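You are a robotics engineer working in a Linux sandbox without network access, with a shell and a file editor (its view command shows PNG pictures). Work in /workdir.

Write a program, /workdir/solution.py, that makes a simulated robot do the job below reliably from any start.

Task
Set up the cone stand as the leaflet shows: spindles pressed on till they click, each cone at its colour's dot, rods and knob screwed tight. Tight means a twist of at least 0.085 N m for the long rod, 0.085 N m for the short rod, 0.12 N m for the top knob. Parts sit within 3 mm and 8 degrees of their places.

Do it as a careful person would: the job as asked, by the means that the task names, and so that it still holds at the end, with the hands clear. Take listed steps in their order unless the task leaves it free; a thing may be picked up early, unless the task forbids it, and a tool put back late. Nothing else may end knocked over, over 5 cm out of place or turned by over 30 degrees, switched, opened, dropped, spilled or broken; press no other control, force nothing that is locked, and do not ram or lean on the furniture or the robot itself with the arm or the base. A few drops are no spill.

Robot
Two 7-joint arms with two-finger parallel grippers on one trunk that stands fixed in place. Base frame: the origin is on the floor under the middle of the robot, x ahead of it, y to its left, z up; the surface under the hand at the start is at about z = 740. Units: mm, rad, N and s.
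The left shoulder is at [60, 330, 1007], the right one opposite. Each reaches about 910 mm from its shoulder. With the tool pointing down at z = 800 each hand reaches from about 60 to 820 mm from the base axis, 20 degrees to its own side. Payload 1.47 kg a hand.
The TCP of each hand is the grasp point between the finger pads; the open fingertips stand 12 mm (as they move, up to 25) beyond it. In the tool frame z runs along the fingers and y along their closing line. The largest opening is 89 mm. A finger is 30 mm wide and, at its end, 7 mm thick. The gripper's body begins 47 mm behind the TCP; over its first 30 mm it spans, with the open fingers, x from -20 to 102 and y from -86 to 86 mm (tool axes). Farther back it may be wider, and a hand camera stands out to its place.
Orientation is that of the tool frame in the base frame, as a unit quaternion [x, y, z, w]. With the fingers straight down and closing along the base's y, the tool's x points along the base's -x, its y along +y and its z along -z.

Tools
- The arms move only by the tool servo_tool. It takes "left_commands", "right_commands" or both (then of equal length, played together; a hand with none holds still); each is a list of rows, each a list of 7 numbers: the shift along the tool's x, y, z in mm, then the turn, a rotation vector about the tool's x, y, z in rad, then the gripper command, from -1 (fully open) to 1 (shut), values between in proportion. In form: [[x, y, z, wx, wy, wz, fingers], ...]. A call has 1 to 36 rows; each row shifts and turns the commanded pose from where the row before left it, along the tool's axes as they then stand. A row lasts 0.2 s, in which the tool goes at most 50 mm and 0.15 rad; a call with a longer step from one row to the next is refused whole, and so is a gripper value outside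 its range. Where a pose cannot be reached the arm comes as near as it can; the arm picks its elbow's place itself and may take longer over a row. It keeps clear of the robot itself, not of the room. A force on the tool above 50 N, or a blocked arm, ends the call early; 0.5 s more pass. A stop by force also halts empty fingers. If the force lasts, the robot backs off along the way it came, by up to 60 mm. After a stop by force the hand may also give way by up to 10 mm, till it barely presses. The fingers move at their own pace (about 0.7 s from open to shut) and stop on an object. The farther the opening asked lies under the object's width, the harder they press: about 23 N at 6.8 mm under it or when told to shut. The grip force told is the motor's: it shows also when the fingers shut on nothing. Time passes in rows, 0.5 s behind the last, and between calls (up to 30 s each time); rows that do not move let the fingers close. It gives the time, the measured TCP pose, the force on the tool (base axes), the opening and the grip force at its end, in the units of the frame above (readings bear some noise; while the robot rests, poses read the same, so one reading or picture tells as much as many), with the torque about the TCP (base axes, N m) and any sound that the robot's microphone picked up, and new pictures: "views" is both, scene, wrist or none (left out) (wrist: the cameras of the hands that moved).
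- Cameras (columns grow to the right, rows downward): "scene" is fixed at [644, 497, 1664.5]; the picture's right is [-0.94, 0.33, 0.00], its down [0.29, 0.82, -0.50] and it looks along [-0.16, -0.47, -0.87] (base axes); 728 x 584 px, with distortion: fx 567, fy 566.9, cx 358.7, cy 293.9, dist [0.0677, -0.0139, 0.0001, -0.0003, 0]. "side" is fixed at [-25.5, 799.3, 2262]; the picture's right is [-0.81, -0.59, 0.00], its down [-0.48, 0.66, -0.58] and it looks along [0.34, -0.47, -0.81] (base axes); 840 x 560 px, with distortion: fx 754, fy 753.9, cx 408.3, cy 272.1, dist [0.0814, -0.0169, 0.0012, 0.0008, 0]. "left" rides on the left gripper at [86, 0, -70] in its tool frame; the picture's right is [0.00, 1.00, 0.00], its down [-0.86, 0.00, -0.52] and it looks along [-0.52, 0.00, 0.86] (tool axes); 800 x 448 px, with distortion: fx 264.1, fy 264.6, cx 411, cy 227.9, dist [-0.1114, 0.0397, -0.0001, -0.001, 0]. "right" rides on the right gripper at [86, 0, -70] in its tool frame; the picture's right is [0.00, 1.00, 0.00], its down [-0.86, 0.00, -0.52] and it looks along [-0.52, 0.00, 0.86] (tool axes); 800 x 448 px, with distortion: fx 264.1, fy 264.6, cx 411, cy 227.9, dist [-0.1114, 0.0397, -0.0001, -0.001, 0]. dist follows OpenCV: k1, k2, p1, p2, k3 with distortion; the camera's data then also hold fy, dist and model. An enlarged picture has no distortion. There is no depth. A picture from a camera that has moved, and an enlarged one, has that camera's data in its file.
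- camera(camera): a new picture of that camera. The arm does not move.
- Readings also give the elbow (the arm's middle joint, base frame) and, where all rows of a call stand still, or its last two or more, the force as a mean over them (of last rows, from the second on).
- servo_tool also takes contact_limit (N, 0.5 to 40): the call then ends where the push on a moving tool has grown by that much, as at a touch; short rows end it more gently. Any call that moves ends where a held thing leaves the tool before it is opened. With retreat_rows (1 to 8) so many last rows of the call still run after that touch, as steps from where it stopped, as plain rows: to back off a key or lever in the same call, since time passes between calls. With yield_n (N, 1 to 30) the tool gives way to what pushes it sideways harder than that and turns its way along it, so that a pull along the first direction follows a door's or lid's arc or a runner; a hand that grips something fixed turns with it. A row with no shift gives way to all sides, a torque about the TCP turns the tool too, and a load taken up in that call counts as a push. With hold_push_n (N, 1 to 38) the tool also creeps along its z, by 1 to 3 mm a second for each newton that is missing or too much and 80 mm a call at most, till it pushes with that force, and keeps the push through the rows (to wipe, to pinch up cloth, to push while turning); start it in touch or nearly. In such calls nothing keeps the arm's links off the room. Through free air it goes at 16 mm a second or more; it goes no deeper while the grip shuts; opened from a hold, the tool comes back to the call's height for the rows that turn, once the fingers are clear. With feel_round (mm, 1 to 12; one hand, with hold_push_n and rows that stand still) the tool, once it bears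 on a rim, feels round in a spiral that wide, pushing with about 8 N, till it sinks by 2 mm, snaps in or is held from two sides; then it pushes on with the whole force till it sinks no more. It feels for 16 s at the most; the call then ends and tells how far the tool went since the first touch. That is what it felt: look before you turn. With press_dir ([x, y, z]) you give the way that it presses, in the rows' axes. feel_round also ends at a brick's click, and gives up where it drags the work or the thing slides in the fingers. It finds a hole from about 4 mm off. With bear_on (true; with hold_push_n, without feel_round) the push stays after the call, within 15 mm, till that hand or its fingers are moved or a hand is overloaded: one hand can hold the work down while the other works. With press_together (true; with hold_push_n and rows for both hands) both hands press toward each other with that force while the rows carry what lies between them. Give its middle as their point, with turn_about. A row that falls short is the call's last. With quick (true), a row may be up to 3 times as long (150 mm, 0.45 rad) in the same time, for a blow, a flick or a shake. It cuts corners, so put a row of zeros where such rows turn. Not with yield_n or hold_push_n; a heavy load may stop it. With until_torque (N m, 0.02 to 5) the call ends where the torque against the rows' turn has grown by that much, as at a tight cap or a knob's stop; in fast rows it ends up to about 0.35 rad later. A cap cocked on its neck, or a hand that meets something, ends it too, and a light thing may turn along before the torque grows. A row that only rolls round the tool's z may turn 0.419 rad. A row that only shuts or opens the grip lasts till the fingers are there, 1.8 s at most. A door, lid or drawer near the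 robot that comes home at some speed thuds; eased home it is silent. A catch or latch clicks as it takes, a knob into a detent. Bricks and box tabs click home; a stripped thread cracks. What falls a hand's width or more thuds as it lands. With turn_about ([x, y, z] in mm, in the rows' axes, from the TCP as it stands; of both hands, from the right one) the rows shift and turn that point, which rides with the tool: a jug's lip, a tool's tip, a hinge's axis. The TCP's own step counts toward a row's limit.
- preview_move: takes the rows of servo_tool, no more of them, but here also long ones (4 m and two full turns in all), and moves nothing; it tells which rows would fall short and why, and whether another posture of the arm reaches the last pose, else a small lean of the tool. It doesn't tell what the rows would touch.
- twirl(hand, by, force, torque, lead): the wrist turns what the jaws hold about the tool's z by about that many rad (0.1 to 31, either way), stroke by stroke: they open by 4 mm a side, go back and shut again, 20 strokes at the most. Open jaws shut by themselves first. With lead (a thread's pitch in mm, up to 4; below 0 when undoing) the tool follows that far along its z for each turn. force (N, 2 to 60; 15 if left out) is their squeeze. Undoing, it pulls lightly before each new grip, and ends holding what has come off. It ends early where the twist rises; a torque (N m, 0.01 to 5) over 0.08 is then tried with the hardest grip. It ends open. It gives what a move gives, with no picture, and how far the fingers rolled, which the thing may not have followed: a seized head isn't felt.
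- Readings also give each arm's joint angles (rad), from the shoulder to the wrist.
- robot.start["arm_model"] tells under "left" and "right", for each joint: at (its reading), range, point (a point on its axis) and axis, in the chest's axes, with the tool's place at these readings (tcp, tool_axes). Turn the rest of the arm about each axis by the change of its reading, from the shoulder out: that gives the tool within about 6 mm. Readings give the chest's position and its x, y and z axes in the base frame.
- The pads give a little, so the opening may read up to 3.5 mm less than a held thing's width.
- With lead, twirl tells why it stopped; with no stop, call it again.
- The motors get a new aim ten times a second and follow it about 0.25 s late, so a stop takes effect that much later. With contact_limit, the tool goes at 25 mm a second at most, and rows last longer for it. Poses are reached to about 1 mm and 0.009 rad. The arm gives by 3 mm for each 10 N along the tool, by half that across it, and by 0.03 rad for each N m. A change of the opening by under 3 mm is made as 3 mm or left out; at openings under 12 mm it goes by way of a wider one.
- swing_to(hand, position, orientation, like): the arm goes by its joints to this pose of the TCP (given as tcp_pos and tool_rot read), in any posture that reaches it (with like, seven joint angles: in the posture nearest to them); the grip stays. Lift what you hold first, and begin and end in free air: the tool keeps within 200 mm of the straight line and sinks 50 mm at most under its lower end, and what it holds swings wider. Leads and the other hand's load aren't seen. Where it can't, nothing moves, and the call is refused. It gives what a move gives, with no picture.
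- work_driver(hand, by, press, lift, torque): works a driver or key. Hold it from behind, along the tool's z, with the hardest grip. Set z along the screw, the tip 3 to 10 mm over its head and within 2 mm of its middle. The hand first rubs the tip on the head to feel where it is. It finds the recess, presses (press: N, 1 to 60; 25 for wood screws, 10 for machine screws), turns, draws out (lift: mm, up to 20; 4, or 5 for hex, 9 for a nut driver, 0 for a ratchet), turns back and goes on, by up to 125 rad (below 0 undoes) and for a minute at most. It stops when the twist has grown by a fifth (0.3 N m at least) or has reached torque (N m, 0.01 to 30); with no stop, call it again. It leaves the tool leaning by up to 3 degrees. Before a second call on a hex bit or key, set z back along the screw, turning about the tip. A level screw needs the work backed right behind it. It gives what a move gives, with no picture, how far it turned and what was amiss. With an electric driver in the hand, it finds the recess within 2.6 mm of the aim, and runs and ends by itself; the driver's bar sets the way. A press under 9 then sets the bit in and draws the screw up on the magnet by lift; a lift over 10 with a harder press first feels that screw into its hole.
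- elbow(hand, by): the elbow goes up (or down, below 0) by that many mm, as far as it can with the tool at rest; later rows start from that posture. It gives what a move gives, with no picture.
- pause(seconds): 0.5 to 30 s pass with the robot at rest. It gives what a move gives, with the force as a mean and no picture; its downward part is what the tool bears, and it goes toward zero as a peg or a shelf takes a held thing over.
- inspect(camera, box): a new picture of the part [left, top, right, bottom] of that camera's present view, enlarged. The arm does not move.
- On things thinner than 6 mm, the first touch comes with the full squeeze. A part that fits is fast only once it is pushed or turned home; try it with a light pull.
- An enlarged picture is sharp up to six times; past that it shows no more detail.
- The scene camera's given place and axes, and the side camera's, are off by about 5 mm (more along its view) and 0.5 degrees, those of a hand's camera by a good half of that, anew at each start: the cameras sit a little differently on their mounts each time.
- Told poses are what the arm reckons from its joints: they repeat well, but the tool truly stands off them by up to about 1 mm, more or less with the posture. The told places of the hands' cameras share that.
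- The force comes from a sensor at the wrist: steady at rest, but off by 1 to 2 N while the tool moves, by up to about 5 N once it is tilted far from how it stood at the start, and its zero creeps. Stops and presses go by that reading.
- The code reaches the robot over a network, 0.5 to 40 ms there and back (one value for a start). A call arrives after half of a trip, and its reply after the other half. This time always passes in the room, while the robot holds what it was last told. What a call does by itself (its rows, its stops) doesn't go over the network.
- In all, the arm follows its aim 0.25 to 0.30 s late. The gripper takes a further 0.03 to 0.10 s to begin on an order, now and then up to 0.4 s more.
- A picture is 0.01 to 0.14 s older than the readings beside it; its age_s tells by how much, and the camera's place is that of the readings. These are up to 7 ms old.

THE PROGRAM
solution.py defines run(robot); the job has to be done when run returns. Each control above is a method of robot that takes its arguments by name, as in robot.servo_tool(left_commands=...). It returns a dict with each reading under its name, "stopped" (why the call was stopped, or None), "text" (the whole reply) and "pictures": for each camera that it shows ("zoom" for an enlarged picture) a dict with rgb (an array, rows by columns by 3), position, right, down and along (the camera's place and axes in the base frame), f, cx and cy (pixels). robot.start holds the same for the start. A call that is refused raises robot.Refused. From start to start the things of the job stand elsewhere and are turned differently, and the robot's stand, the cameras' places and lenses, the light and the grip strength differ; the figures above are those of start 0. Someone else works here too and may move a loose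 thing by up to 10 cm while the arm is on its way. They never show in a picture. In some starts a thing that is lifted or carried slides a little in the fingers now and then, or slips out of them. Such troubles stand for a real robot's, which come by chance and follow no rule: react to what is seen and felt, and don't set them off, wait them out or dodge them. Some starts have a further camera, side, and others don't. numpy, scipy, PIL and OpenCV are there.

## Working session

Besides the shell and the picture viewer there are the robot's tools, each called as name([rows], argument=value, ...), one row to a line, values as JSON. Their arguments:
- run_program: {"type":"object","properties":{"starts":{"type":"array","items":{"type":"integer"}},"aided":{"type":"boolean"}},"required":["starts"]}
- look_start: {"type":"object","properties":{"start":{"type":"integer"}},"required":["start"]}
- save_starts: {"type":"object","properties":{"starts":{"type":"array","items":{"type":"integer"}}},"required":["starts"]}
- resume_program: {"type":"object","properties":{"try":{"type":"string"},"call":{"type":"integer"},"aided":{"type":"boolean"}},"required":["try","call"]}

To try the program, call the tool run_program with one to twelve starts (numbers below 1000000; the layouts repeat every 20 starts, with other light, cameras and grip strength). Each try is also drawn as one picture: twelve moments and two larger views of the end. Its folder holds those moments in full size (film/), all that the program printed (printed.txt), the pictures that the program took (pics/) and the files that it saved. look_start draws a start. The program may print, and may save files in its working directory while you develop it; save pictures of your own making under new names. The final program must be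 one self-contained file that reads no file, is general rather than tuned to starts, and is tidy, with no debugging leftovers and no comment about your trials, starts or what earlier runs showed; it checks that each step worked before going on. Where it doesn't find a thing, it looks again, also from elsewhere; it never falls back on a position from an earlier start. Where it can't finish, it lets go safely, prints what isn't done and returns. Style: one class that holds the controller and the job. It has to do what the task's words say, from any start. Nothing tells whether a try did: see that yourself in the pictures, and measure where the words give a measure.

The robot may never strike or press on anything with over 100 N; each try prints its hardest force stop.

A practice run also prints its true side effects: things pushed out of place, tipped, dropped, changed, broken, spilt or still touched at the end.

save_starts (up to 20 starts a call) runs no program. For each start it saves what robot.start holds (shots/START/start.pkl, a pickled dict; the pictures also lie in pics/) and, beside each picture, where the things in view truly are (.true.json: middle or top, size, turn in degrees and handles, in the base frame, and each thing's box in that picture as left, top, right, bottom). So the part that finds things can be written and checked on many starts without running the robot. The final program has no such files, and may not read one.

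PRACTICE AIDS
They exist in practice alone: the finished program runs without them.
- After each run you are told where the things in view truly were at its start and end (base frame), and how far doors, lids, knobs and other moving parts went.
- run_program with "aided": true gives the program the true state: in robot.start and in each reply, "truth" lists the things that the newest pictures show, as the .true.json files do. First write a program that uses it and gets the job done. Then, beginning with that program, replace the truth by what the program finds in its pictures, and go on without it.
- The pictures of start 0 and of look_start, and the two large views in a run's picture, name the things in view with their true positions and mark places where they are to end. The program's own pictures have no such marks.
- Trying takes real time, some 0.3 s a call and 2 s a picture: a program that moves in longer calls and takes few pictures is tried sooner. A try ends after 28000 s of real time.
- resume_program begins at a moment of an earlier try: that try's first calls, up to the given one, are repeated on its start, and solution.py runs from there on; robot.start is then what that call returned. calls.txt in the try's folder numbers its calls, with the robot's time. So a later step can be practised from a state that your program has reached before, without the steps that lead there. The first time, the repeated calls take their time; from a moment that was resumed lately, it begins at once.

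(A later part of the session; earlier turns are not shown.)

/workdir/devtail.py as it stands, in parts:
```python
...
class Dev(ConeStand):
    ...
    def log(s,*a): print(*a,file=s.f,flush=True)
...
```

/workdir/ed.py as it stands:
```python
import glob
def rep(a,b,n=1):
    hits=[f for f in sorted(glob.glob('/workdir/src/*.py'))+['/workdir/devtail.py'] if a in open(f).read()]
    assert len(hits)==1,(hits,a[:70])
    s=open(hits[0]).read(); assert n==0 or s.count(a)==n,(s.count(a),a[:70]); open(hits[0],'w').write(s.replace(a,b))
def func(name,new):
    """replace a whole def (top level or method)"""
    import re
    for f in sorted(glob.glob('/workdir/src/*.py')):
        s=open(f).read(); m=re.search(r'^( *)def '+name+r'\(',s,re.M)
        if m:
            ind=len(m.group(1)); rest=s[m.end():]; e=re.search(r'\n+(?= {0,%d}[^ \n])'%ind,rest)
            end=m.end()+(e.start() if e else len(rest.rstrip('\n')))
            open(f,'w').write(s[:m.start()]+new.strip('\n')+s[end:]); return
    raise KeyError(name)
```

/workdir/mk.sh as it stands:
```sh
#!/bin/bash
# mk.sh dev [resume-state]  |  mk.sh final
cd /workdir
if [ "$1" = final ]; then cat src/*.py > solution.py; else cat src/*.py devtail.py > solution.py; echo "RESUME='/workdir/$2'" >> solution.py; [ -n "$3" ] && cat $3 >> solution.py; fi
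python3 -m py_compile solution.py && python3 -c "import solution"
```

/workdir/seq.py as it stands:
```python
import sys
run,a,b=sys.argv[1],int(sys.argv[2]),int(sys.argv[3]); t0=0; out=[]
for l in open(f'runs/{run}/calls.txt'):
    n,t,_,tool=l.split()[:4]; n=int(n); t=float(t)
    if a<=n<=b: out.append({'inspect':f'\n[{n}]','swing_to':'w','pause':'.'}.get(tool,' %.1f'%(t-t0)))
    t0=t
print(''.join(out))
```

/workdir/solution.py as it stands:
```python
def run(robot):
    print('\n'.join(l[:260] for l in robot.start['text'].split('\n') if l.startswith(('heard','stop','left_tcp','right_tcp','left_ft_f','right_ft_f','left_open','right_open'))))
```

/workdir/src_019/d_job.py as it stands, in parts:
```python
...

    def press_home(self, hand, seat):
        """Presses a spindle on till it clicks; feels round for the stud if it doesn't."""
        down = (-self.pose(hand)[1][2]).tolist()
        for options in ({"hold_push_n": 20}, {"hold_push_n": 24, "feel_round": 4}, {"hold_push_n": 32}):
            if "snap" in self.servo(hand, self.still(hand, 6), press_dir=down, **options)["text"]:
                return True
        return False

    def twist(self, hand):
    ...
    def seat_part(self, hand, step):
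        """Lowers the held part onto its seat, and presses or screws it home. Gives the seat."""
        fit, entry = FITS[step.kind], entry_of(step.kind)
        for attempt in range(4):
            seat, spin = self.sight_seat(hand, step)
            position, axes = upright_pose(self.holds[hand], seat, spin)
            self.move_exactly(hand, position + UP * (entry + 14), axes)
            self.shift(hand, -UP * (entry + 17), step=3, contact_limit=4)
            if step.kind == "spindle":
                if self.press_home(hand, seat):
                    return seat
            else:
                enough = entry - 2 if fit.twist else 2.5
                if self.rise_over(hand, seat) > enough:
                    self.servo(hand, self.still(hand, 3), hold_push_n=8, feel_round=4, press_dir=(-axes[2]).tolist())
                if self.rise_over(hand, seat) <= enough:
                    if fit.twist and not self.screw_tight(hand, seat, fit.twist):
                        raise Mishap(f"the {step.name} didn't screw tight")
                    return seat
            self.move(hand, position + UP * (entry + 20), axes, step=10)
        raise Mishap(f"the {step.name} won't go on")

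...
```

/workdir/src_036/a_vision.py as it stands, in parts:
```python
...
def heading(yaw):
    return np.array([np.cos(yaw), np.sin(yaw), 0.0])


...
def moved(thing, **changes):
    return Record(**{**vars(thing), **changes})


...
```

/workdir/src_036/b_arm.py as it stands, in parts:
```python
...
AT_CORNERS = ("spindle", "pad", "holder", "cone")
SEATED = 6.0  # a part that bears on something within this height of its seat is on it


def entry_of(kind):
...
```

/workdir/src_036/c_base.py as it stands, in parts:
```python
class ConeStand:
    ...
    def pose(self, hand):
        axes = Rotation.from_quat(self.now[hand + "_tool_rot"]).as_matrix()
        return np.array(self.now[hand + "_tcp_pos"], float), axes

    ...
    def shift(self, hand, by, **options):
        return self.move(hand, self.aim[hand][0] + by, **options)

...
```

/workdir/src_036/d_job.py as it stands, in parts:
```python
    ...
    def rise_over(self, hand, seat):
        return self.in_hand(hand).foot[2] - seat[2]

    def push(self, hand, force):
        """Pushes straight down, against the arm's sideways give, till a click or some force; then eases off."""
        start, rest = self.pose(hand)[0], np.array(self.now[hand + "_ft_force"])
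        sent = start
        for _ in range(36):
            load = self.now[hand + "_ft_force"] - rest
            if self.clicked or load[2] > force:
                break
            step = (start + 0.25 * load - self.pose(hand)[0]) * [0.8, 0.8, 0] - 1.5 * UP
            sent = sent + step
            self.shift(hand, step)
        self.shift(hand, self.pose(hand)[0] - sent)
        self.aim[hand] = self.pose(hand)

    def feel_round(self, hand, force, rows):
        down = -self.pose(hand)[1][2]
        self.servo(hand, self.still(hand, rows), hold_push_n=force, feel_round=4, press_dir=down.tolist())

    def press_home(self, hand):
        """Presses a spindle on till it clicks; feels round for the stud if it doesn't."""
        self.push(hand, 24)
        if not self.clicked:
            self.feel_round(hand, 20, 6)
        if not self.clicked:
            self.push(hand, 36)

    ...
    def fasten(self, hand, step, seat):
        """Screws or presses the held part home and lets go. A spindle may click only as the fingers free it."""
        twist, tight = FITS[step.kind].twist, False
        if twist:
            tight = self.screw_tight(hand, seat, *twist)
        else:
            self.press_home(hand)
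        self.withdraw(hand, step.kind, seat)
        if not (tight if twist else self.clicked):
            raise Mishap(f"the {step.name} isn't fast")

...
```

resume_program(try="038_start58", call=151)

```text
start 58: the program ran to its end; ended at 195 s after 0 calls; force stops 0; side effects: cone spindle3 is still touched; picture: runs/042_start58/film.png
truly, at the start (base frame, mm): cone stand base middle [503.0, 63.0, 752.0], turned -91.0 degrees; cone pad middle [336.0, 457.0, 750.0], turned -87.0 degrees; cone holder middle [416.0, 462.0, 763.0], turned -87.0 degrees; yellow thread cone middle [482.0, -254.0, 793.0], turned -91.0 degrees; cone pad middle [340.0, 379.0, 750.0], turned -87.0 degrees; cone holder middle [435.0, 372.0, 763.0], turned 87.0 degrees; red thread cone middle [606.0, -156.0, 787.0], turned 34.0 degrees; cone pad middle [345.0, 301.0, 750.0], turned -87.0 degrees; cone holder middle [437.0, 283.0, 763.0], turned 24.0 degrees; green thread cone middle [480.0, -332.0, 793.0], turned -91.0 degrees; cone pad middle [349.0, 224.0, 750.0], turned -87.0 degrees; cone holder middle [416.0, 216.0, 763.0], turned -123.0 degrees; blue thread cone middle [484.0, -176.0, 793.0], turned -91.0 degrees; thread guide ring middle [336.0, -282.0, 755.0], turned -91.0 degrees; cone spindle middle [595.0, 483.0, 746.0], turned 118.0 degrees; cone spindle middle [478.0, 412.0, 752.0], turned 21.0 degrees
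truly, at the end (base frame, mm): cone stand base middle [503.0, 63.0, 752.0], turned -91.0 degrees; cone pad middle [336.0, 457.0, 750.0], turned -87.0 degrees; cone holder middle [416.0, 462.0, 763.0], turned -87.0 degrees; yellow thread cone middle [482.0, -254.0, 793.0], turned -91.0 degrees; cone pad middle [340.0, 379.0, 750.0], turned -87.0 degrees; cone holder middle [435.0, 372.0, 763.0], turned 87.0 degrees; red thread cone middle [606.0, -156.0, 787.0], turned 34.0 degrees; cone pad middle [345.0, 301.0, 750.0], turned -87.0 degrees; cone holder middle [437.0, 283.0, 763.0], turned 24.0 degrees; green thread cone middle [480.0, -332.0, 793.0], turned -91.0 degrees; cone pad middle [349.0, 224.0, 750.0], turned -87.0 degrees; cone holder middle [416.0, 216.0, 763.0], turned -123.0 degrees; blue thread cone middle [484.0, -176.0, 793.0], turned -91.0 degrees; thread guide ring middle [336.0, -282.0, 755.0], turned -91.0 degrees; cone spindle middle [595.0, 483.0, 746.0], turned 118.0 degrees; cone spindle middle [479.0, 411.0, 752.0], turned -44.0 degrees
left_tcp_pos: [550.1, 14.2, 812.4]
left_ft_force: [0.4, -0.1, 0.5]
left_opening: 7.6
right_tcp_pos: [399.8, -369.4, 1059.8]
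right_ft_force: [0.0, -0.3, 0.1]
right_opening: 88.8
```

```bash
cd /workdir; ./mk.sh final; cat > press.py <<'E'
import sys,re,numpy as np
for run in sys.argv[1:]:
    L=open(f'runs/{run}/log.txt').read().split('\n'); step=''; out=[]
    for i,l in enumerate(L):
        if l.startswith('====='): step=l
        if l.startswith('  rise') and 'spindle' in step:
            zs=[];fs=[];snap=None; z0=eval(re.search(r'(\[[^\]]*\])',L[i-1]).group(1))[2]
            for m in L[i+1:]:
                if 'servo' not in m: break
                p,f=[eval(x) for x in re.findall(r'(\[[^\]]*\])',m)[:2]]; zs.append(z0-p[2]); fs.append(f[2])
                if 'snap' in m: snap=len(zs); break
            out.append('%s n%s d%.0f f%.0f z4=%.1f'%(l.split()[1],snap,zs[-1] if zs else 0,max(fs or [0]),zs[min(3,len(zs)-1)] if zs else 0))
    print(run[-7:],' | '.join(out))
E
python3 press.py 039_start58 039_start59 $(cd runs; ls -d 034_* 028_*); python3 seq.py 038_start58 360 1300 | grep -E ' 0\.[456]( |w|$)' | cut -c1-200
```

```text
start58 1.1 n8 d1 f16 z4=0.1 | 0.6 n9 d2 f16 z4=0.2 | 6.1 n11 d6 f17 z4=4.9 | 6.8 n13 d6 f16 z4=4.6
start59 6.3 n12 d7 f15 z4=5.3 | 5.9 n12 d7 f14 z4=5.1 | 6.0 n4 d7 f8 z4=6.6 | 1.6 n7 d2 f13 z4=0.4
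_start1 3.1 n5 d7 f8 z4=0.0 | 4.8 n6 d8 f9 z4=0.8 | 2.7 n7 d2 f14 z4=0.3 | -0.5 n7 d2 f15 z4=0.3
start11 6.1 n12 d6 f16 z4=4.9 | 2.0 n8 d1 f14 z4=0.2 | 2.7 n7 d1 f16 z4=0.3 | 2.8 n8 d1 f17 z4=0.2
start13 1.4 n8 d2 f15 z4=0.2 | 1.5 n8 d1 f16 z4=0.2 | 2.1 n7 d1 f15 z4=0.2 | 6.9 n11 d6 f15 z4=4.9
start17 1.6 n9 d2 f14 z4=0.2 | 2.5 n10 d1 f16 z4=0.2 | 4.0 n8 d2 f13 z4=0.3 | 7.7 n12 d8 f15 z4=6.4
_start3 0.4 n9 d2 f14 z4=0.2 | 5.0 n15 d6 f16 z4=4.5 | 2.8 n8 d2 f14 z4=0.2 | 6.4 n11 d6 f15 z4=4.5
_start4 6.7 n12 d7 f16 z4=5.3 | 7.7 n13 d6 f17 z4=5.0 | 7.6 n11 d6 f16 z4=5.2 | 7.7 n10 d7 f17 z4=5.1
_start7 1.4 n9 d3 f15 z4=0.2 | 6.4 n13 d7 f16 z4=5.0 | 1.6 n10 d1 f16 z4=0.2 | 2.1 n8 d2 f16 z4=0.2
start22 3.8 n8 d1 f13 z4=0.2 | 6.4 n5 d7 f8 z4=0.2 | 6.6 n11 d7 f15 z4=4.9 | 7.8 n12 d8 f13 z4=1.6
start26 6.1 n12 d7 f14 z4=4.5 | 6.4 n14 d9 f14 z4=4.9 | 7.2 n12 d8 f14 z4=5.2 | 6.7 n12 d8 f14 z4=5.3
start29 5.9 n6 d7 f10 z4=0.1 | 2.6 n9 d1 f15 z4=0.3 | 2.4 n7 d1 f15 z4=0.2 | 8.2 n12 d7 f16 z4=5.4
start30 1.9 n8 d1 f17 z4=0.2 | 6.6 n5 d6 f7 z4=0.3 | 7.9 n12 d7 f16 z4=5.4 | 2.0 n8 d2 f15 z4=0.3
start35 6.0 n12 d7 f13 z4=5.6 | 0.9 n10 d2 f15 z4=0.3 | 2.5 n8 d2 f15 z4=0.2 | 1.5 n8 d2 f15 z4=0.2
start36 6.8 n12 d7 f14 z4=5.3 | 1.5 n9 d1 f15 z4=0.3 | 2.6 n7 d2 f14 z4=0.3 | 8.2 n30 d27 f25 z4=0.0
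start38 1.2 n8 d1 f16 z4=0.2 | 6.6 n7 d7 f10 z4=0.1 | 6.6 n10 d7 f15 z4=5.3 | 3.4 n8 d2 f15 z4=0.2
```

```bash
cd /workdir; python3 seq.py 038_start58 600 1235 | awk '{printf "%s", $0; if (length($0)>30) printf "\n"}' | cut -c1-260; ls runs/038_start58/film
```

```text
 1.7 2.8 1.4 1.0 1.4[605] 1.9www.[611] 1.6 0.8 0.7 4.2 0.9 2.2www.
[622][623] 1.6 0.8 0.7 1.9 5.0 1.8 2.9 0.8 0.8 0.7 1.2 6.9 1.0 2.9 0.8 0.8 0.7 1.0 8.5 1.0 2.9 0.8 0.8 0.7 1.0 9.7 1.0 2.9 0.8 0.8 0.7 1.0 6.9 1.0 2.9 0.8 0.8 0.7 1.0 7.3 1.0 2.9 0.8 0.8 0.7 1.0 6.9 1.0 2.9 0.8 0.8 0.7 1.0 6.9 1.0 2.9 0.8 0.7 0.8 1.2 3.0 1.0 0
[700] 0.8 0.8 0.8 4.9 1.0 2.1ww.
[710][711] 1.7 1.7 0.8 1.9 3.8 1.0 3.1 0.8 0.7 0.8 0.9 7.6 1.0 3.1 0.8 0.7 0.8 0.9 8.0 1.0 3.2 0.8 0.7 0.8 0.9 7.4 0.9 3.0 0.8 0.7 0.8 0.9 8.2 1.0 2.9 0.8 0.7 0.8 0.9 7.0 1.8 3.0 0.7 0.8 0.7 1.0 6.9 1.0 3.0 0.7 0.9 0.8 0.9 8.2 0.9 3.0 0.8 0.7 0.9 0.9 1.1 0.9 1
[792] 0.9 0.7 0.8 4.3 1.2 2.1ww.
[802][803] 0.9 0.8 0.7 4.2 0.7 0.8 0.7 0.8 1.2 1.0 1.8
[815] 1.9www.[821] 1.7 0.7 0.8 4.1 1.7 2.2wwwwwww.
[836][837] 0.8 0.8 0.8 4.0 0.8 0.7 0.8 0.7 1.1 1.2 1.7
[849] 0.8 0.7 0.8 4.0 1.5 0.7 0.8 0.7 0.8 0.9 1.0 1.8
[862] 2.2wwww.[869] 0.8 0.8 0.7 4.4 1.9 2.1www.
[880][881] 1.0 0.7 0.8 4.1 0.8 0.7 0.8 0.7 1.1 1.2 2.5
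[893] 2.3ww.[898] 0.9 0.7 0.8 4.1 1.0 2.1wwwww.
[911]www.www.[920]w.[923]ww.[927]ww.[931]w.[934]ww.[938]w.[941]ww.[945]w.[948]ww.[952]w.[955]w.[958]ww.[962]www.[967]ww.[971]ww.www.[979]ww.[983]w.[986]ww.[990]w.[993]ww.[997]w.[1000]ww.[1004]ww.[1008]w.[1011]ww.[1015]www.[1020]ww.[1024]ww. 0.9wwwww.[1035] 1.2
[1058] 1.2[1060] 1.2 0.9 0.7 0.8 4.1 1.7 1.0 1.2www.ww.
[1076][1077] 1.0 0.8 0.7 4.1 0.7 0.8 0.7 0.8 1.1 0.9 1.8
[1089] 1.5wwww.[1096] 1.0 0.8 0.7 3.2 1.1 2.2wwwww.
[1109][1110] 1.7 0.7 1.6 2.9 1.0 1.3[1117]www. 0.9wwww.[1128] 0.9 1.6 0.7 3.4 1.2 2.1wwww.
[1140][1141] 0.9 0.8 0.7 1.8 4.8 1.4 3.1 0.8 0.7 0.8 1.0 10.3 1.0 3.1 0.8 0.7 1.0 0.9 8.4 0.9 3.2 0.7 0.8 0.8 0.9 8.2 0.9 3.2 0.7 0.8 0.8 0.9 8.8 0.9 3.2 0.7 0.8 0.8 0.9 7.7 0.9 3.2 0.7 0.8 0.8 0.9 8.4 0.9 3.2 0.7 0.8 0.8 0.9 6.0 1.0 0.9 1.0 0.9 1.0 1.0 0.9 1.
[1215]www.ww.[1223]ww.www.[1231]www.
00_0s.png
01_47s.png
02_93s.png
03_174s.png
04_271s.png
05_412s.png
06_567s.png
07_736s.png
08_908s.png
09_1126s.png
10_1384s.png
11_1676s.png
```

```bash
cd /workdir; cat > probe.py <<'E'
def run(robot):
    print('\n'.join(l[:260] for l in robot.start['text'].split('\n') if l.startswith(('heard','stop','left_tcp','right_tcp','right_ft_f','right_open'))))
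E
cp probe.py solution.py; python3 seq.py 038_start58 1030 1060; echo; python3 seq.py 038_start58 144 165; awk '$1>=903&&$1<=912{printf "%s:%s ",$1,$2}' runs/038_start58/calls.txt
```

```text
wwww.
[1035] 1.2
[1037] 1.2 1.8w. 0.8 0.8 0.7 4.8 1.5 2.1wwwww. 1.6ww.
[1058] 1.2
[1060]


[144] 0.9 0.8 0.7 1.9 0.7 1.6 1.5 0.8 0.7 0.8 0.8 0.7 0.8 0.7 0.8 0.8 0.7 1.0 1.5 2.6w
903:1214.7 904:1216.8 905:1219.2 906:1220.4 907:1221.5 908:1222.6 909:1224.4 910:1225.5 911:1225.5 912:1227.4 
```

resume_program(try="038_start58", call=163)

```text
start 58: the program ran to its end; ended at 205 s after 0 calls; force stops 0; side effects: none; picture: runs/043_start58/film.png
truly, at the start (base frame, mm): cone stand base middle [503.0, 63.0, 752.0], turned -91.0 degrees; cone pad middle [336.0, 457.0, 750.0], turned -87.0 degrees; cone holder middle [416.0, 462.0, 763.0], turned -87.0 degrees; yellow thread cone middle [482.0, -254.0, 793.0], turned -91.0 degrees; cone pad middle [340.0, 379.0, 750.0], turned -87.0 degrees; cone holder middle [435.0, 372.0, 763.0], turned 87.0 degrees; red thread cone middle [606.0, -156.0, 787.0], turned 34.0 degrees; cone pad middle [345.0, 301.0, 750.0], turned -87.0 degrees; cone holder middle [437.0, 283.0, 763.0], turned 24.0 degrees; green thread cone middle [480.0, -332.0, 793.0], turned -91.0 degrees; cone pad middle [349.0, 224.0, 750.0], turned -87.0 degrees; cone holder middle [416.0, 216.0, 763.0], turned -123.0 degrees; blue thread cone middle [484.0, -176.0, 793.0], turned -91.0 degrees; thread guide ring middle [336.0, -282.0, 755.0], turned -91.0 degrees; cone spindle middle [595.0, 483.0, 746.0], turned 118.0 degrees; cone spindle middle [478.0, 412.0, 752.0], turned 21.0 degrees
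truly, at the end (base frame, mm): cone stand base middle [503.0, 63.0, 752.0], turned -91.0 degrees; cone pad middle [336.0, 457.0, 750.0], turned -87.0 degrees; cone holder middle [416.0, 462.0, 763.0], turned -87.0 degrees; yellow thread cone middle [482.0, -254.0, 793.0], turned -91.0 degrees; cone pad middle [340.0, 379.0, 750.0], turned -87.0 degrees; cone holder middle [435.0, 372.0, 763.0], turned 87.0 degrees; red thread cone middle [606.0, -156.0, 787.0], turned 34.0 degrees; cone pad middle [345.0, 301.0, 750.0], turned -87.0 degrees; cone holder middle [437.0, 283.0, 763.0], turned 24.0 degrees; green thread cone middle [480.0, -332.0, 793.0], turned -91.0 degrees; cone pad middle [349.0, 224.0, 750.0], turned -87.0 degrees; cone holder middle [416.0, 216.0, 763.0], turned -123.0 degrees; blue thread cone middle [484.0, -176.0, 793.0], turned -91.0 degrees; thread guide ring middle [336.0, -282.0, 755.0], turned -91.0 degrees; cone spindle middle [595.0, 483.0, 746.0], turned 118.0 degrees; cone spindle middle [479.0, 411.0, 752.0], turned -44.0 degrees
left_tcp_pos: [550.5, 14.6, 866.6]
right_tcp_pos: [399.8, -369.4, 1059.8]
right_ft_force: [-0.4, 0.0, 0.2]
right_opening: 88.8
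```

resume_program(try="038_start58", call=907)

```text
start 58: the program ran to its end; ended at 1221 s after 0 calls; force stops 0; side effects: cone yellow is still touched; picture: runs/044_start58/film.png
truly, at the start (base frame, mm): cone stand base middle [503.0, 63.0, 752.0], turned -91.0 degrees; cone pad middle [336.0, 457.0, 750.0], turned -87.0 degrees; cone holder middle [416.0, 462.0, 763.0], turned -87.0 degrees; yellow thread cone middle [482.0, -254.0, 793.0], turned -91.0 degrees; cone pad middle [340.0, 379.0, 750.0], turned -87.0 degrees; cone holder middle [435.0, 372.0, 763.0], turned 87.0 degrees; red thread cone middle [606.0, -156.0, 787.0], turned 34.0 degrees; cone pad middle [345.0, 301.0, 750.0], turned -87.0 degrees; cone holder middle [437.0, 283.0, 763.0], turned 24.0 degrees; green thread cone middle [480.0, -332.0, 793.0], turned -91.0 degrees; cone pad middle [349.0, 224.0, 750.0], turned -87.0 degrees; cone holder middle [416.0, 216.0, 763.0], turned -123.0 degrees; blue thread cone middle [484.0, -176.0, 793.0], turned -91.0 degrees; thread guide ring middle [336.0, -282.0, 755.0], turned -91.0 degrees; cone spindle middle [595.0, 483.0, 746.0], turned 118.0 degrees; cone spindle middle [478.0, 412.0, 752.0], turned 21.0 degrees
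truly, at the end (base frame, mm): cone stand base middle [502.0, 62.0, 752.0], turned -91.0 degrees; cone pad middle [453.0, 113.0, 758.0], turned 12.0 degrees; cone holder middle [552.0, 111.0, 783.0], turned -116.0 degrees; yellow thread cone middle [353.0, 62.0, 822.0], turned -79.0 degrees; cone pad middle [392.0, 316.0, 750.0], turned -79.0 degrees; cone holder middle [453.0, 112.0, 783.0], turned 47.0 degrees; red thread cone middle [452.0, 14.0, 810.0], turned 24.0 degrees; cone pad middle [550.0, 13.0, 758.0], turned -116.0 degrees; cone holder middle [453.0, 13.0, 780.0], turned -6.0 degrees; green thread cone middle [552.0, 111.0, 801.0], turned -176.0 degrees; cone pad middle [450.0, 13.0, 758.0], turned -128.0 degrees; cone holder middle [550.0, 13.0, 783.0], turned -157.0 degrees; blue thread cone middle [550.0, 13.0, 810.0], turned -11.0 degrees; thread guide ring middle [336.0, -282.0, 755.0], turned -91.0 degrees; cone spindle middle [552.0, 111.0, 783.0], turned 120.0 degrees; cone spindle middle [454.0, 112.0, 783.0], turned 153.0 degrees
left_tcp_pos: [400.2, 370.0, 1059.9]
right_tcp_pos: [351.7, 62.2, 858.8]
right_ft_force: [-0.7, 0.0, -0.3]
right_opening: 37.5
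```

```bash
cd /workdir; ./mk.sh final; W=150 ./lg 039_start58 | grep -B14 -A1 'MISHAP.*slipped' | cut -c1-140; python3 - <<'E'
import sys
for run in ['038_start58']:
    t0=0
    for l in open(f'/workdir/runs/{run}/calls.txt'):
        n,t,_,tool=l.split()[:4]; t=float(t)
        if tool=='servo_tool' and t-t0<0.65 or tool=='swing_to' and t-t0<0.95: print(n,tool,round(t-t0,1),end='; ')
        t0=t
E
```

```text
909 swing l [467.9,165.7,1015.6] F [-0.1,-0.3,0.5] Tz 0.0 o 35.6 j [0.4,-0.1,0.0,2.0,0.0,1.2,-1.4] t 1194
910 swing l [433.7,267.6,1037.6] F [0.0,-0.3,0.8] Tz 0.0 o 35.6 j [0.2,-0.3,-0.0,2.2,-0.0,1.3,-0.8] t 1195
911 swing l [399.7,370.2,1059.8] F [-0.2,-0.2,0.9] Tz 0.0 o 35.6 j [-0.1,-0.5,-0.0,2.2,-0.0,1.4,-0.1] t 1197
913 servo r [400.3,-369.4,1060.0] F [-0.3,0.0,0.4] Tz 0.0 o 58.3 j -0.113 t 1199
914 swing r [441.6,-272.7,980.9] F [-0.6,0.0,0.5] Tz 0.01 o 58.3 j [0.1,-0.3,0.0,2.3,0.0,1.1,-0.1] t 1200
915 swing r [482.9,-177.5,901.8] F [-0.1,-0.4,0.7] Tz 0.01 o 58.3 j [0.2,0.0,0.1,2.2,0.0,0.9,-0.0] t 1202
  settle cone [133] play 0.0 d [-0.1 -0.  -0. ] axis [0.0,-0.0,1.0] score 0.93 blue
918 servo r [483.6,-175.8,901.8] F [-0.5,0.1,0.3] Tz 0.0 o 58.3 j 0.003 t 1204
919 servo r [482.4,-177.4,902.0] F [-0.3,0.3,0.5] Tz 0.01 o 58.3 j -0.002 t 1205
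920 servo r [483.3,-176.2,901.6] F [-0.1,-0.2,0.3] Tz 0.01 o 58.3 j -0.009 t 1206
921 servo r [483.2,-176.9,829.6] F [-0.1,-0.1,0.4] Tz 0.0 o 58.3 j -0.01 t 1210 cont=5
922 servo r [482.7,-176.0,829.8] F [-0.4,0.1,0.6] Tz 0.01 o 38.1 j -0.009 t 1212
923 servo r [482.6,-176.3,859.1] F [-0.2,0.2,-0.6] Tz 0.01 o 38.1 j -0.01 t 1214 cont=6
924 swing r [514.8,-107.0,884.6] F [-0.5,1.1,0.8] Tz 0.0 o 0.0 j [0.4,0.2,0.0,2.0,0.0,0.9,-0.5] t 1216 stopped (right hand): the held thing 
!!!!! MISHAP 924 the cone slipped out of the fingers
===== recover 924
165 swing_to 0.9; 176 swing_to 0.8; 245 swing_to 0.8; 306 swing_to 0.8; 313 swing_to 0.8; 374 swing_to 0.8; 511 swing_to 0.9; 512 swing_to 0.8; 579 swing_to 0.9; 583 swing_to 0.9; 834 swing_to 0.9; 1040 swing_to 0.8; 
```

```bash
cd /workdir; python3 - <<'E'
from ed import *
rep('''            sent = sent + step
            self.shift(hand, step)
''','''            sent = self.pose(hand)[0] if self.shift(hand, step)["stopped"] else sent + step
''')
rep('''    def press_home(self, hand):
        """Presses a spindle on till it clicks; feels round for the stud if it doesn't."""
        self.push(hand, 24)
''','''    def press_home(self, hand, seat):
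        """Presses a spindle on till it clicks. Where it stays on the stud's rim or won't click, it is felt round."""
        if self.rise_over(hand, seat) > ON_RIM:
            self.push(hand, 10)
        if not self.clicked and self.rise_over(hand, seat) > ON_RIM:
            self.feel_round(hand, 8, 3)
        self.push(hand, 24)
''')
rep("self.press_home(hand)","self.press_home(hand, seat)")
rep('''SEATED = 6.0  # a part that bears on something within this height of its seat is on it
''','''SEATED = 6.0  # a part that bears on something within this height of its seat is on it
ON_RIM = 4.5  # a spindle that stays higher than this over its seat hasn't taken its stud in
''')
E
cat > x4.py <<'E'
_ss=Dev.sight_seat
def ss(s,hand,step):
    seat,spin=_ss(s,hand,step)
    if step.kind=='spindle': seat=seat+s.rng.uniform(1.2,2.4)*heading(s.rng.uniform(0,7))
    return seat,spin
Dev.sight_seat=ss
_fit=Dev.fit
def fit(s,step,resting):
    if s.count==5 and not s.dropped:
        s.dropped.add('x'); d=80*heading(s.rng.uniform(0,7)); s.log('  FORCED plate shift',d); s.world.plate=moved(s.world.plate,foot=s.world.plate.foot+d,yaw=s.world.plate.yaw+0.2)
    _fit(s,step,resting)
Dev.fit=fit
LIMIT=7
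E
./mk.sh dev "" x4.py; diff -r src src_036
```

```text
diff -r src/b_arm.py src_036/b_arm.py
322d321
< ON_RIM = 4.5  # a spindle that stays higher than this over its seat hasn't taken its stud in
diff -r src/d_job.py src_036/d_job.py
416c416,417
<             sent = self.pose(hand)[0] if self.shift(hand, step)["stopped"] else sent + step
---
>             sent = sent + step
>             self.shift(hand, step)
424,429c425,426
<     def press_home(self, hand, seat):
<         """Presses a spindle on till it clicks. Where it stays on the stud's rim or won't click, it is felt round."""
<         if self.rise_over(hand, seat) > ON_RIM:
<             self.push(hand, 10)
<         if not self.clicked and self.rise_over(hand, seat) > ON_RIM:
<             self.feel_round(hand, 8, 3)
---
>     def press_home(self, hand):
>         """Presses a spindle on till it clicks; feels round for the stud if it doesn't."""
520c517
<             self.press_home(hand, seat)
---
>             self.press_home(hand)
```

run_program(starts=[59,36,4,26], aided=true)

```text
start 59: the program ran to its end; ended at 648 s after 526 calls; force stops 0; side effects: none; picture: runs/045_start59/film.png
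truly, at the start (base frame, mm): cone stand base middle [556.0, -77.0, 752.0], turned -86.0 degrees; cone pad middle [399.0, 316.0, 750.0], turned -92.0 degrees; cone holder middle [460.0, 333.0, 763.0], turned -83.0 degrees; yellow thread cone middle [583.0, -392.0, 793.0], turned -178.0 degrees; cone pad middle [397.0, 238.0, 750.0], turned -92.0 degrees; cone holder middle [626.0, 150.0, 757.0], turned -1.0 degrees; red thread cone middle [607.0, -237.0, 793.0], turned -90.0 degrees; cone pad middle [394.0, 160.0, 750.0], turned -92.0 degrees; cone holder middle [456.0, 238.0, 763.0], turned 1.0 degrees; green thread cone middle [589.0, -465.0, 793.0], turned 179.0 degrees; cone pad middle [392.0, 82.0, 750.0], turned -92.0 degrees; cone holder middle [458.0, 126.0, 763.0], turned -82.0 degrees; blue thread cone middle [576.0, -306.0, 793.0], turned 178.0 degrees; thread guide ring middle [464.0, -425.0, 755.0], turned -90.0 degrees; cone spindle middle [539.0, 322.0, 754.0], turned 85.0 degrees; cone spindle middle [529.0, 264.0, 752.0], turned 89.0 degrees
truly, at the end (base frame, mm): cone stand base middle [556.0, -77.0, 752.0], turned -86.0 degrees; cone pad middle [399.0, 316.0, 750.0], turned -92.0 degrees; cone holder middle [460.0, 333.0, 763.0], turned -83.0 degrees; yellow thread cone middle [583.0, -392.0, 793.0], turned -178.0 degrees; cone pad middle [601.0, -24.0, 758.0], turned -123.0 degrees; cone holder middle [626.0, 150.0, 757.0], turned -1.0 degrees; red thread cone middle [607.0, -237.0, 793.0], turned -90.0 degrees; cone pad middle [608.0, -122.0, 758.0], turned -72.0 degrees; cone holder middle [469.0, 291.0, 763.0], turned 1.0 degrees; green thread cone middle [589.0, -465.0, 793.0], turned 179.0 degrees; cone pad middle [510.0, -130.0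, 758.0], turned -163.0 degrees; cone holder middle [458.0, 126.0, 763.0], turned -82.0 degrees; blue thread cone middle [576.0, -306.0, 793.0], turned 178.0 degrees; thread guide ring middle [464.0, -425.0, 755.0], turned -90.0 degrees; cone spindle middle [511.0, -129.0, 783.0], turned 98.0 degrees; cone spindle middle [609.0, -122.0, 783.0], turned 107.0 degrees
calls 526 views 80 real 394

start 36: the program ran to its end; ended at 820 s after 672 calls; force stops 0; side effects: none; picture: runs/045_start36/film.png
truly, at the start (base frame, mm): cone stand base middle [551.0, -30.0, 752.0], turned -84.0 degrees; cone pad middle [405.0, 362.0, 750.0], turned -90.0 degrees; cone holder middle [485.0, 362.0, 763.0], turned -90.0 degrees; yellow thread cone middle [524.0, -365.0, 793.0], turned 109.0 degrees; cone pad middle [405.0, 284.0, 750.0], turned -90.0 degrees; cone holder middle [574.0, 283.0, 763.0], turned 75.0 degrees; red thread cone middle [647.0, -200.0, 787.0], turned -92.0 degrees; cone pad middle [405.0, 206.0, 750.0], turned -90.0 degrees; cone holder middle [497.0, 215.0, 763.0], turned 10.0 degrees; green thread cone middle [546.0, -440.0, 793.0], turned -86.0 degrees; cone pad middle [405.0, 128.0, 750.0], turned -90.0 degrees; cone holder middle [485.0, 128.0, 763.0], turned -90.0 degrees; blue thread cone middle [525.0, -256.0, 793.0], turned 151.0 degrees; thread guide ring middle [398.0, -404.0, 755.0], turned -86.0 degrees; cone spindle middle [629.0, 366.0, 746.0], turned 118.0 degrees; cone spindle middle [631.0, 277.0, 746.0], turned 151.0 degrees
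truly, at the end (base frame, mm): cone stand base middle [551.0, -30.0, 752.0], turned -84.0 degrees; cone pad middle [405.0, 362.0, 750.0], turned -90.0 degrees; cone holder middle [485.0, 362.0, 763.0], turned -90.0 degrees; yellow thread cone middle [524.0, -365.0, 793.0], turned 109.0 degrees; cone pad middle [595.0, 25.0, 758.0], turned -120.0 degrees; cone holder middle [574.0, 283.0, 763.0], turned 75.0 degrees; red thread cone middle [647.0, -200.0, 787.0], turned -92.0 degrees; cone pad middle [605.0, -74.0, 758.0], turned -60.0 degrees; cone holder middle [497.0, 215.0, 763.0], turned 10.0 degrees; green thread cone middle [546.0, -440.0, 793.0], turned -86.0 degrees; cone pad middle [508.0, -84.0, 758.0], turned -150.0 degrees; cone holder middle [485.0, 128.0, 763.0], turned -90.0 degrees; blue thread cone middle [525.0, -256.0, 793.0], turned 151.0 degrees; thread guide ring middle [398.0, -404.0, 755.0], turned -86.0 degrees; cone spindle middle [605.0, -73.0, 783.0], turned 134.0 degrees; cone spindle middle [595.0, 24.0, 783.0], turned 105.0 degrees
Trouble: the spindle slipped out of the fingers.
calls 672 views 111 real 473

start 4: the program ran to its end; ended at 587 s after 485 calls; force stops 0; side effects: none; picture: runs/045_start4/film.png
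truly, at the start (base frame, mm): cone stand base middle [507.0, 65.0, 752.0], turned -90.0 degrees; cone pad middle [355.0, 462.0, 750.0], turned -90.0 degrees; cone holder middle [435.0, 462.0, 763.0], turned -90.0 degrees; yellow thread cone middle [502.0, -267.0, 793.0], turned -91.0 degrees; cone pad middle [355.0, 384.0, 750.0], turned -90.0 degrees; cone holder middle [590.0, 378.0, 757.0], turned 30.0 degrees; red thread cone middle [504.0, -111.0, 793.0], turned -91.0 degrees; cone pad middle [355.0, 306.0, 750.0], turned -90.0 degrees; cone holder middle [456.0, 310.0, 763.0], turned 83.0 degrees; green thread cone middle [501.0, -345.0, 793.0], turned -91.0 degrees; cone pad middle [355.0, 228.0, 750.0], turned -90.0 degrees; cone holder middle [423.0, 209.0, 763.0], turned 162.0 degrees; blue thread cone middle [643.0, -160.0, 787.0], turned 129.0 degrees; thread guide ring middle [356.0, -309.0, 755.0], turned -116.0 degrees; cone spindle middle [505.0, 462.0, 775.0], turned -90.0 degrees; cone spindle middle [435.0, 372.0, 752.0], turned 85.0 degrees
truly, at the end (base frame, mm): cone stand base middle [507.0, 65.0, 752.0], turned -90.0 degrees; cone pad middle [355.0, 462.0, 750.0], turned -90.0 degrees; cone holder middle [435.0, 462.0, 763.0], turned -90.0 degrees; yellow thread cone middle [502.0, -267.0, 793.0], turned -91.0 degrees; cone pad middle [555.0, 16.0, 758.0], turned -120.0 degrees; cone holder middle [590.0, 378.0, 757.0], turned 30.0 degrees; red thread cone middle [504.0, -111.0, 793.0], turned -91.0 degrees; cone pad middle [556.0, 113.0, 758.0], turned -110.0 degrees; cone holder middle [456.0, 310.0, 763.0], turned 83.0 degrees; green thread cone middle [501.0, -345.0, 793.0], turned -91.0 degrees; cone pad middle [458.0, 16.0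, 758.0], turned -140.0 degrees; cone holder middle [423.0, 209.0, 763.0], turned 162.0 degrees; blue thread cone middle [643.0, -160.0, 787.0], turned 129.0 degrees; thread guide ring middle [356.0, -309.0, 755.0], turned -116.0 degrees; cone spindle middle [556.0, 16.0, 783.0], turned -139.0 degrees; cone spindle middle [458.0, 114.0, 783.0], turned -149.0 degrees
calls 485 views 77 real 335

start 26: the program ran to its end; ended at 973 s after 829 calls; force stops 0; side effects: none; picture: runs/045_start26/film.png
truly, at the start (base frame, mm): cone stand base middle [606.0, -35.0, 752.0], turned -87.0 degrees; cone pad middle [455.0, 362.0, 750.0], turned -90.0 degrees; cone holder middle [535.0, 362.0, 763.0], turned -90.0 degrees; yellow thread cone middle [700.0, -362.0, 787.0], turned -101.0 degrees; cone pad middle [455.0, 284.0, 750.0], turned -90.0 degrees; cone holder middle [534.0, 261.0, 763.0], turned 42.0 degrees; red thread cone middle [601.0, -199.0, 793.0], turned -89.0 degrees; cone pad middle [455.0, 206.0, 750.0], turned -90.0 degrees; cone holder middle [535.0, 206.0, 763.0], turned -90.0 degrees; green thread cone middle [606.0, -432.0, 793.0], turned -89.0 degrees; cone pad middle [455.0, 128.0, 750.0], turned -90.0 degrees; cone holder middle [535.0, 128.0, 763.0], turned -90.0 degrees; blue thread cone middle [697.0, -273.0, 787.0], turned -51.0 degrees; thread guide ring middle [447.0, -397.0, 755.0], turned -39.0 degrees; cone spindle middle [574.0, 370.0, 752.0], turned 30.0 degrees; cone spindle middle [590.0, 309.0, 752.0], turned -84.0 degrees
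truly, at the end (base frame, mm): cone stand base middle [606.0, -35.0, 752.0], turned -87.0 degrees; cone pad middle [455.0, 362.0, 750.0], turned -90.0 degrees; cone holder middle [535.0, 362.0, 763.0], turned -90.0 degrees; yellow thread cone middle [700.0, -362.0, 787.0], turned -101.0 degrees; cone pad middle [652.0, 17.0, 758.0], turned -115.0 degrees; cone holder middle [534.0, 261.0, 763.0], turned 42.0 degrees; red thread cone middle [601.0, -199.0, 793.0], turned -89.0 degrees; cone pad middle [658.0, -81.0, 758.0], turned -74.0 degrees; cone holder middle [535.0, 206.0, 763.0], turned -90.0 degrees; green thread cone middle [606.0, -432.0, 793.0], turned -89.0 degrees; cone pad middle [559.0, -87.0, 758.0], turned -150.0 degrees; cone holder middle [535.0, 128.0, 763.0], turned -90.0 degrees; blue thread cone middle [697.0, -273.0, 787.0], turned -51.0 degrees; thread guide ring middle [447.0, -397.0, 755.0], turned -39.0 degrees; cone spindle middle [560.0, -87.0, 783.0], turned 134.0 degrees; cone spindle middle [658.0, -81.0, 783.0], turned 97.0 degrees
Trouble: the spindle slipped out of the fingers.
Trouble: the spindle slipped out of the fingers.
calls 829 views 142 real 573
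```

```bash
cd /workdir; ./mk.sh final; python3 press.py 045_start{59,36,4,26}; for r in 045_start{59,36,4,26}; do echo $r $(grep -c 'feel=' runs/$r/log.txt) $(grep -c 'heard: snap' runs/$r/log.txt); grep -h 'feel=' runs/$r/log.txt | cut -c1-110 | head -2; done; W=110 ./lg 045_start26 | grep -B9 'MISHAP' | grep -v swing | cut -c1-100 | head -20
```

```text
start59 7.6 n17 d7 f13 z4=4.9 | 6.8 n16 d9 f14 z4=0.1 | 8.9 n13 d9 f14 z4=0.1 | 8.0 n13 d9 f14 z4=0.0
start36 7.6 n18 d7 f14 z4=0.3 | 9.3 n14 d11 f14 z4=0.1 | 8.7 n14 d10 f14 z4=0.0 | 9.0 n14 d8 f13 z4=0.1
_start4 1.2 n8 d1 f15 z4=0.2 | 8.1 n18 d7 f13 z4=5.7 | 7.6 n14 d10 f17 z4=0.1 | 6.6 n6 d8 f11 z4=-0.1
start26 8.7 n20 d8 f14 z4=5.0 | 8.3 n19 d6 f14 z4=4.5 | 7.6 n19 d8 f16 z4=5.1 | 7.3 n17 d9 f12 z4=5.7
045_start59 4 4
260 servo r [600.4, -23.9, 811.3] F [0.4, 0.6, 1.0] Tz -0.02 o 7.8 j -0.005 t 315 hold=8 feel=4 the right tool
333 servo r [512.0, -130.1, 811.2] F [-0.4, 0.7, 1.1] Tz -0.02 o 7.8 j 0.051 t 401 hold=8 feel=4 the right too
045_start36 5 4
404 servo r [597.2, 24.0, 811.0] F [-0.2, 0.3, 2.6] Tz -0.02 o 7.5 j 0.052 t 492 hold=8 feel=4 the right tool 
479 servo r [509.1, -84.7, 811.1] F [-0.6, -0.2, 1.3] Tz -0.01 o 7.5 j -0.045 t 582 hold=8 feel=4 the right to
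045_start4 1 4
294 servo r [457.4, 15.0, 809.1] F [0.7, 0.1, 1.5] Tz -0.01 o 7.6 j 0.012 t 357 hold=8 feel=4 the right tool w
045_start26 0 4
141 servo l [603.3,106.1,825.7] F [-0.5,-0.5,0.2] Tz -0.01 o 29.6 j -0.077 t 169
142 servo l [604.0,107.3,825.8] F [-0.4,-0.3,-0.1] Tz 0.0 o 29.6 j -0.087 t 170
143 servo l [603.6,106.2,825.8] F [-0.3,-0.3,-0.2] Tz 0.0 o 29.6 j -0.086 t 170
144 servo l [603.4,106.5,777.0] F [-0.6,-0.1,-0.2] Tz 0.0 o 29.6 j -0.084 t 174 cont=5
145 servo l [603.7,106.4,777.7] F [-0.3,-0.4,1.0] Tz -0.01 o 16.0 j -0.079 t 174
146 servo l [603.0,106.5,807.3] F [-0.4,-0.5,-0.3] Tz 0.0 o 16.0 j -0.08 t 177 cont=6
!!!!! MISHAP 149 the spindle slipped out of the fingers
--
  settle spindle [91,92] play 0.7 d [-0.1  0.5 -0.8] axis [0.2,0.98,-0.09] score 0.68 
516 servo r [501.9,-115.7,819.2] F [0.1,-0.2,0.1] Tz -0.02 o 21.8 j -0.908 t 594
519 servo r [479.0,-121.1,818.7] F [-0.6,-0.3,0.0] Tz 0.01 o 21.8 j -0.417 t 597
520 servo r [479.0,-120.8,818.8] F [-0.6,-0.3,0.0] Tz 0.01 o 21.8 j -0.415 t 598
521 servo r [479.0,-121.0,818.7] F [-0.6,-0.3,0.1] Tz 0.01 o 21.8 j -0.415 t 599
522 servo r [493.3,-124.2,771.6] F [-0.5,-0.3,0.1] Tz 0.01 o 21.8 j -0.325 t 602 cont=5
523 servo r [493.2,-124.2,772.1] F [-1.5,-1.4,3.2] Tz 0.02 o 15.0 j -0.326 t 603
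524 servo r [493.4,-123.9,786.9] F [-0.6,-0.5,-0.1] Tz 0.01 o 0.0 j -0.367 t 604 cont=6 STOP 5 (righ
!!!!! MISHAP 524 the spindle slipped out of the fingers
```

```bash
cd /workdir; ./mk.sh final; cp solution.py sol_046.py; cp -r src src_046; awk 'length>120' solution.py | wc -l; grep -n -i -E 'open\(|pickle|truth|debug|start [0-9]|/workdir' solution.py; md5sum solution.py; wc -l solution.py
```

```text
0
26f7b788a4d3839b6c118ef0c6b900c2  solution.py
2001 solution.py
```

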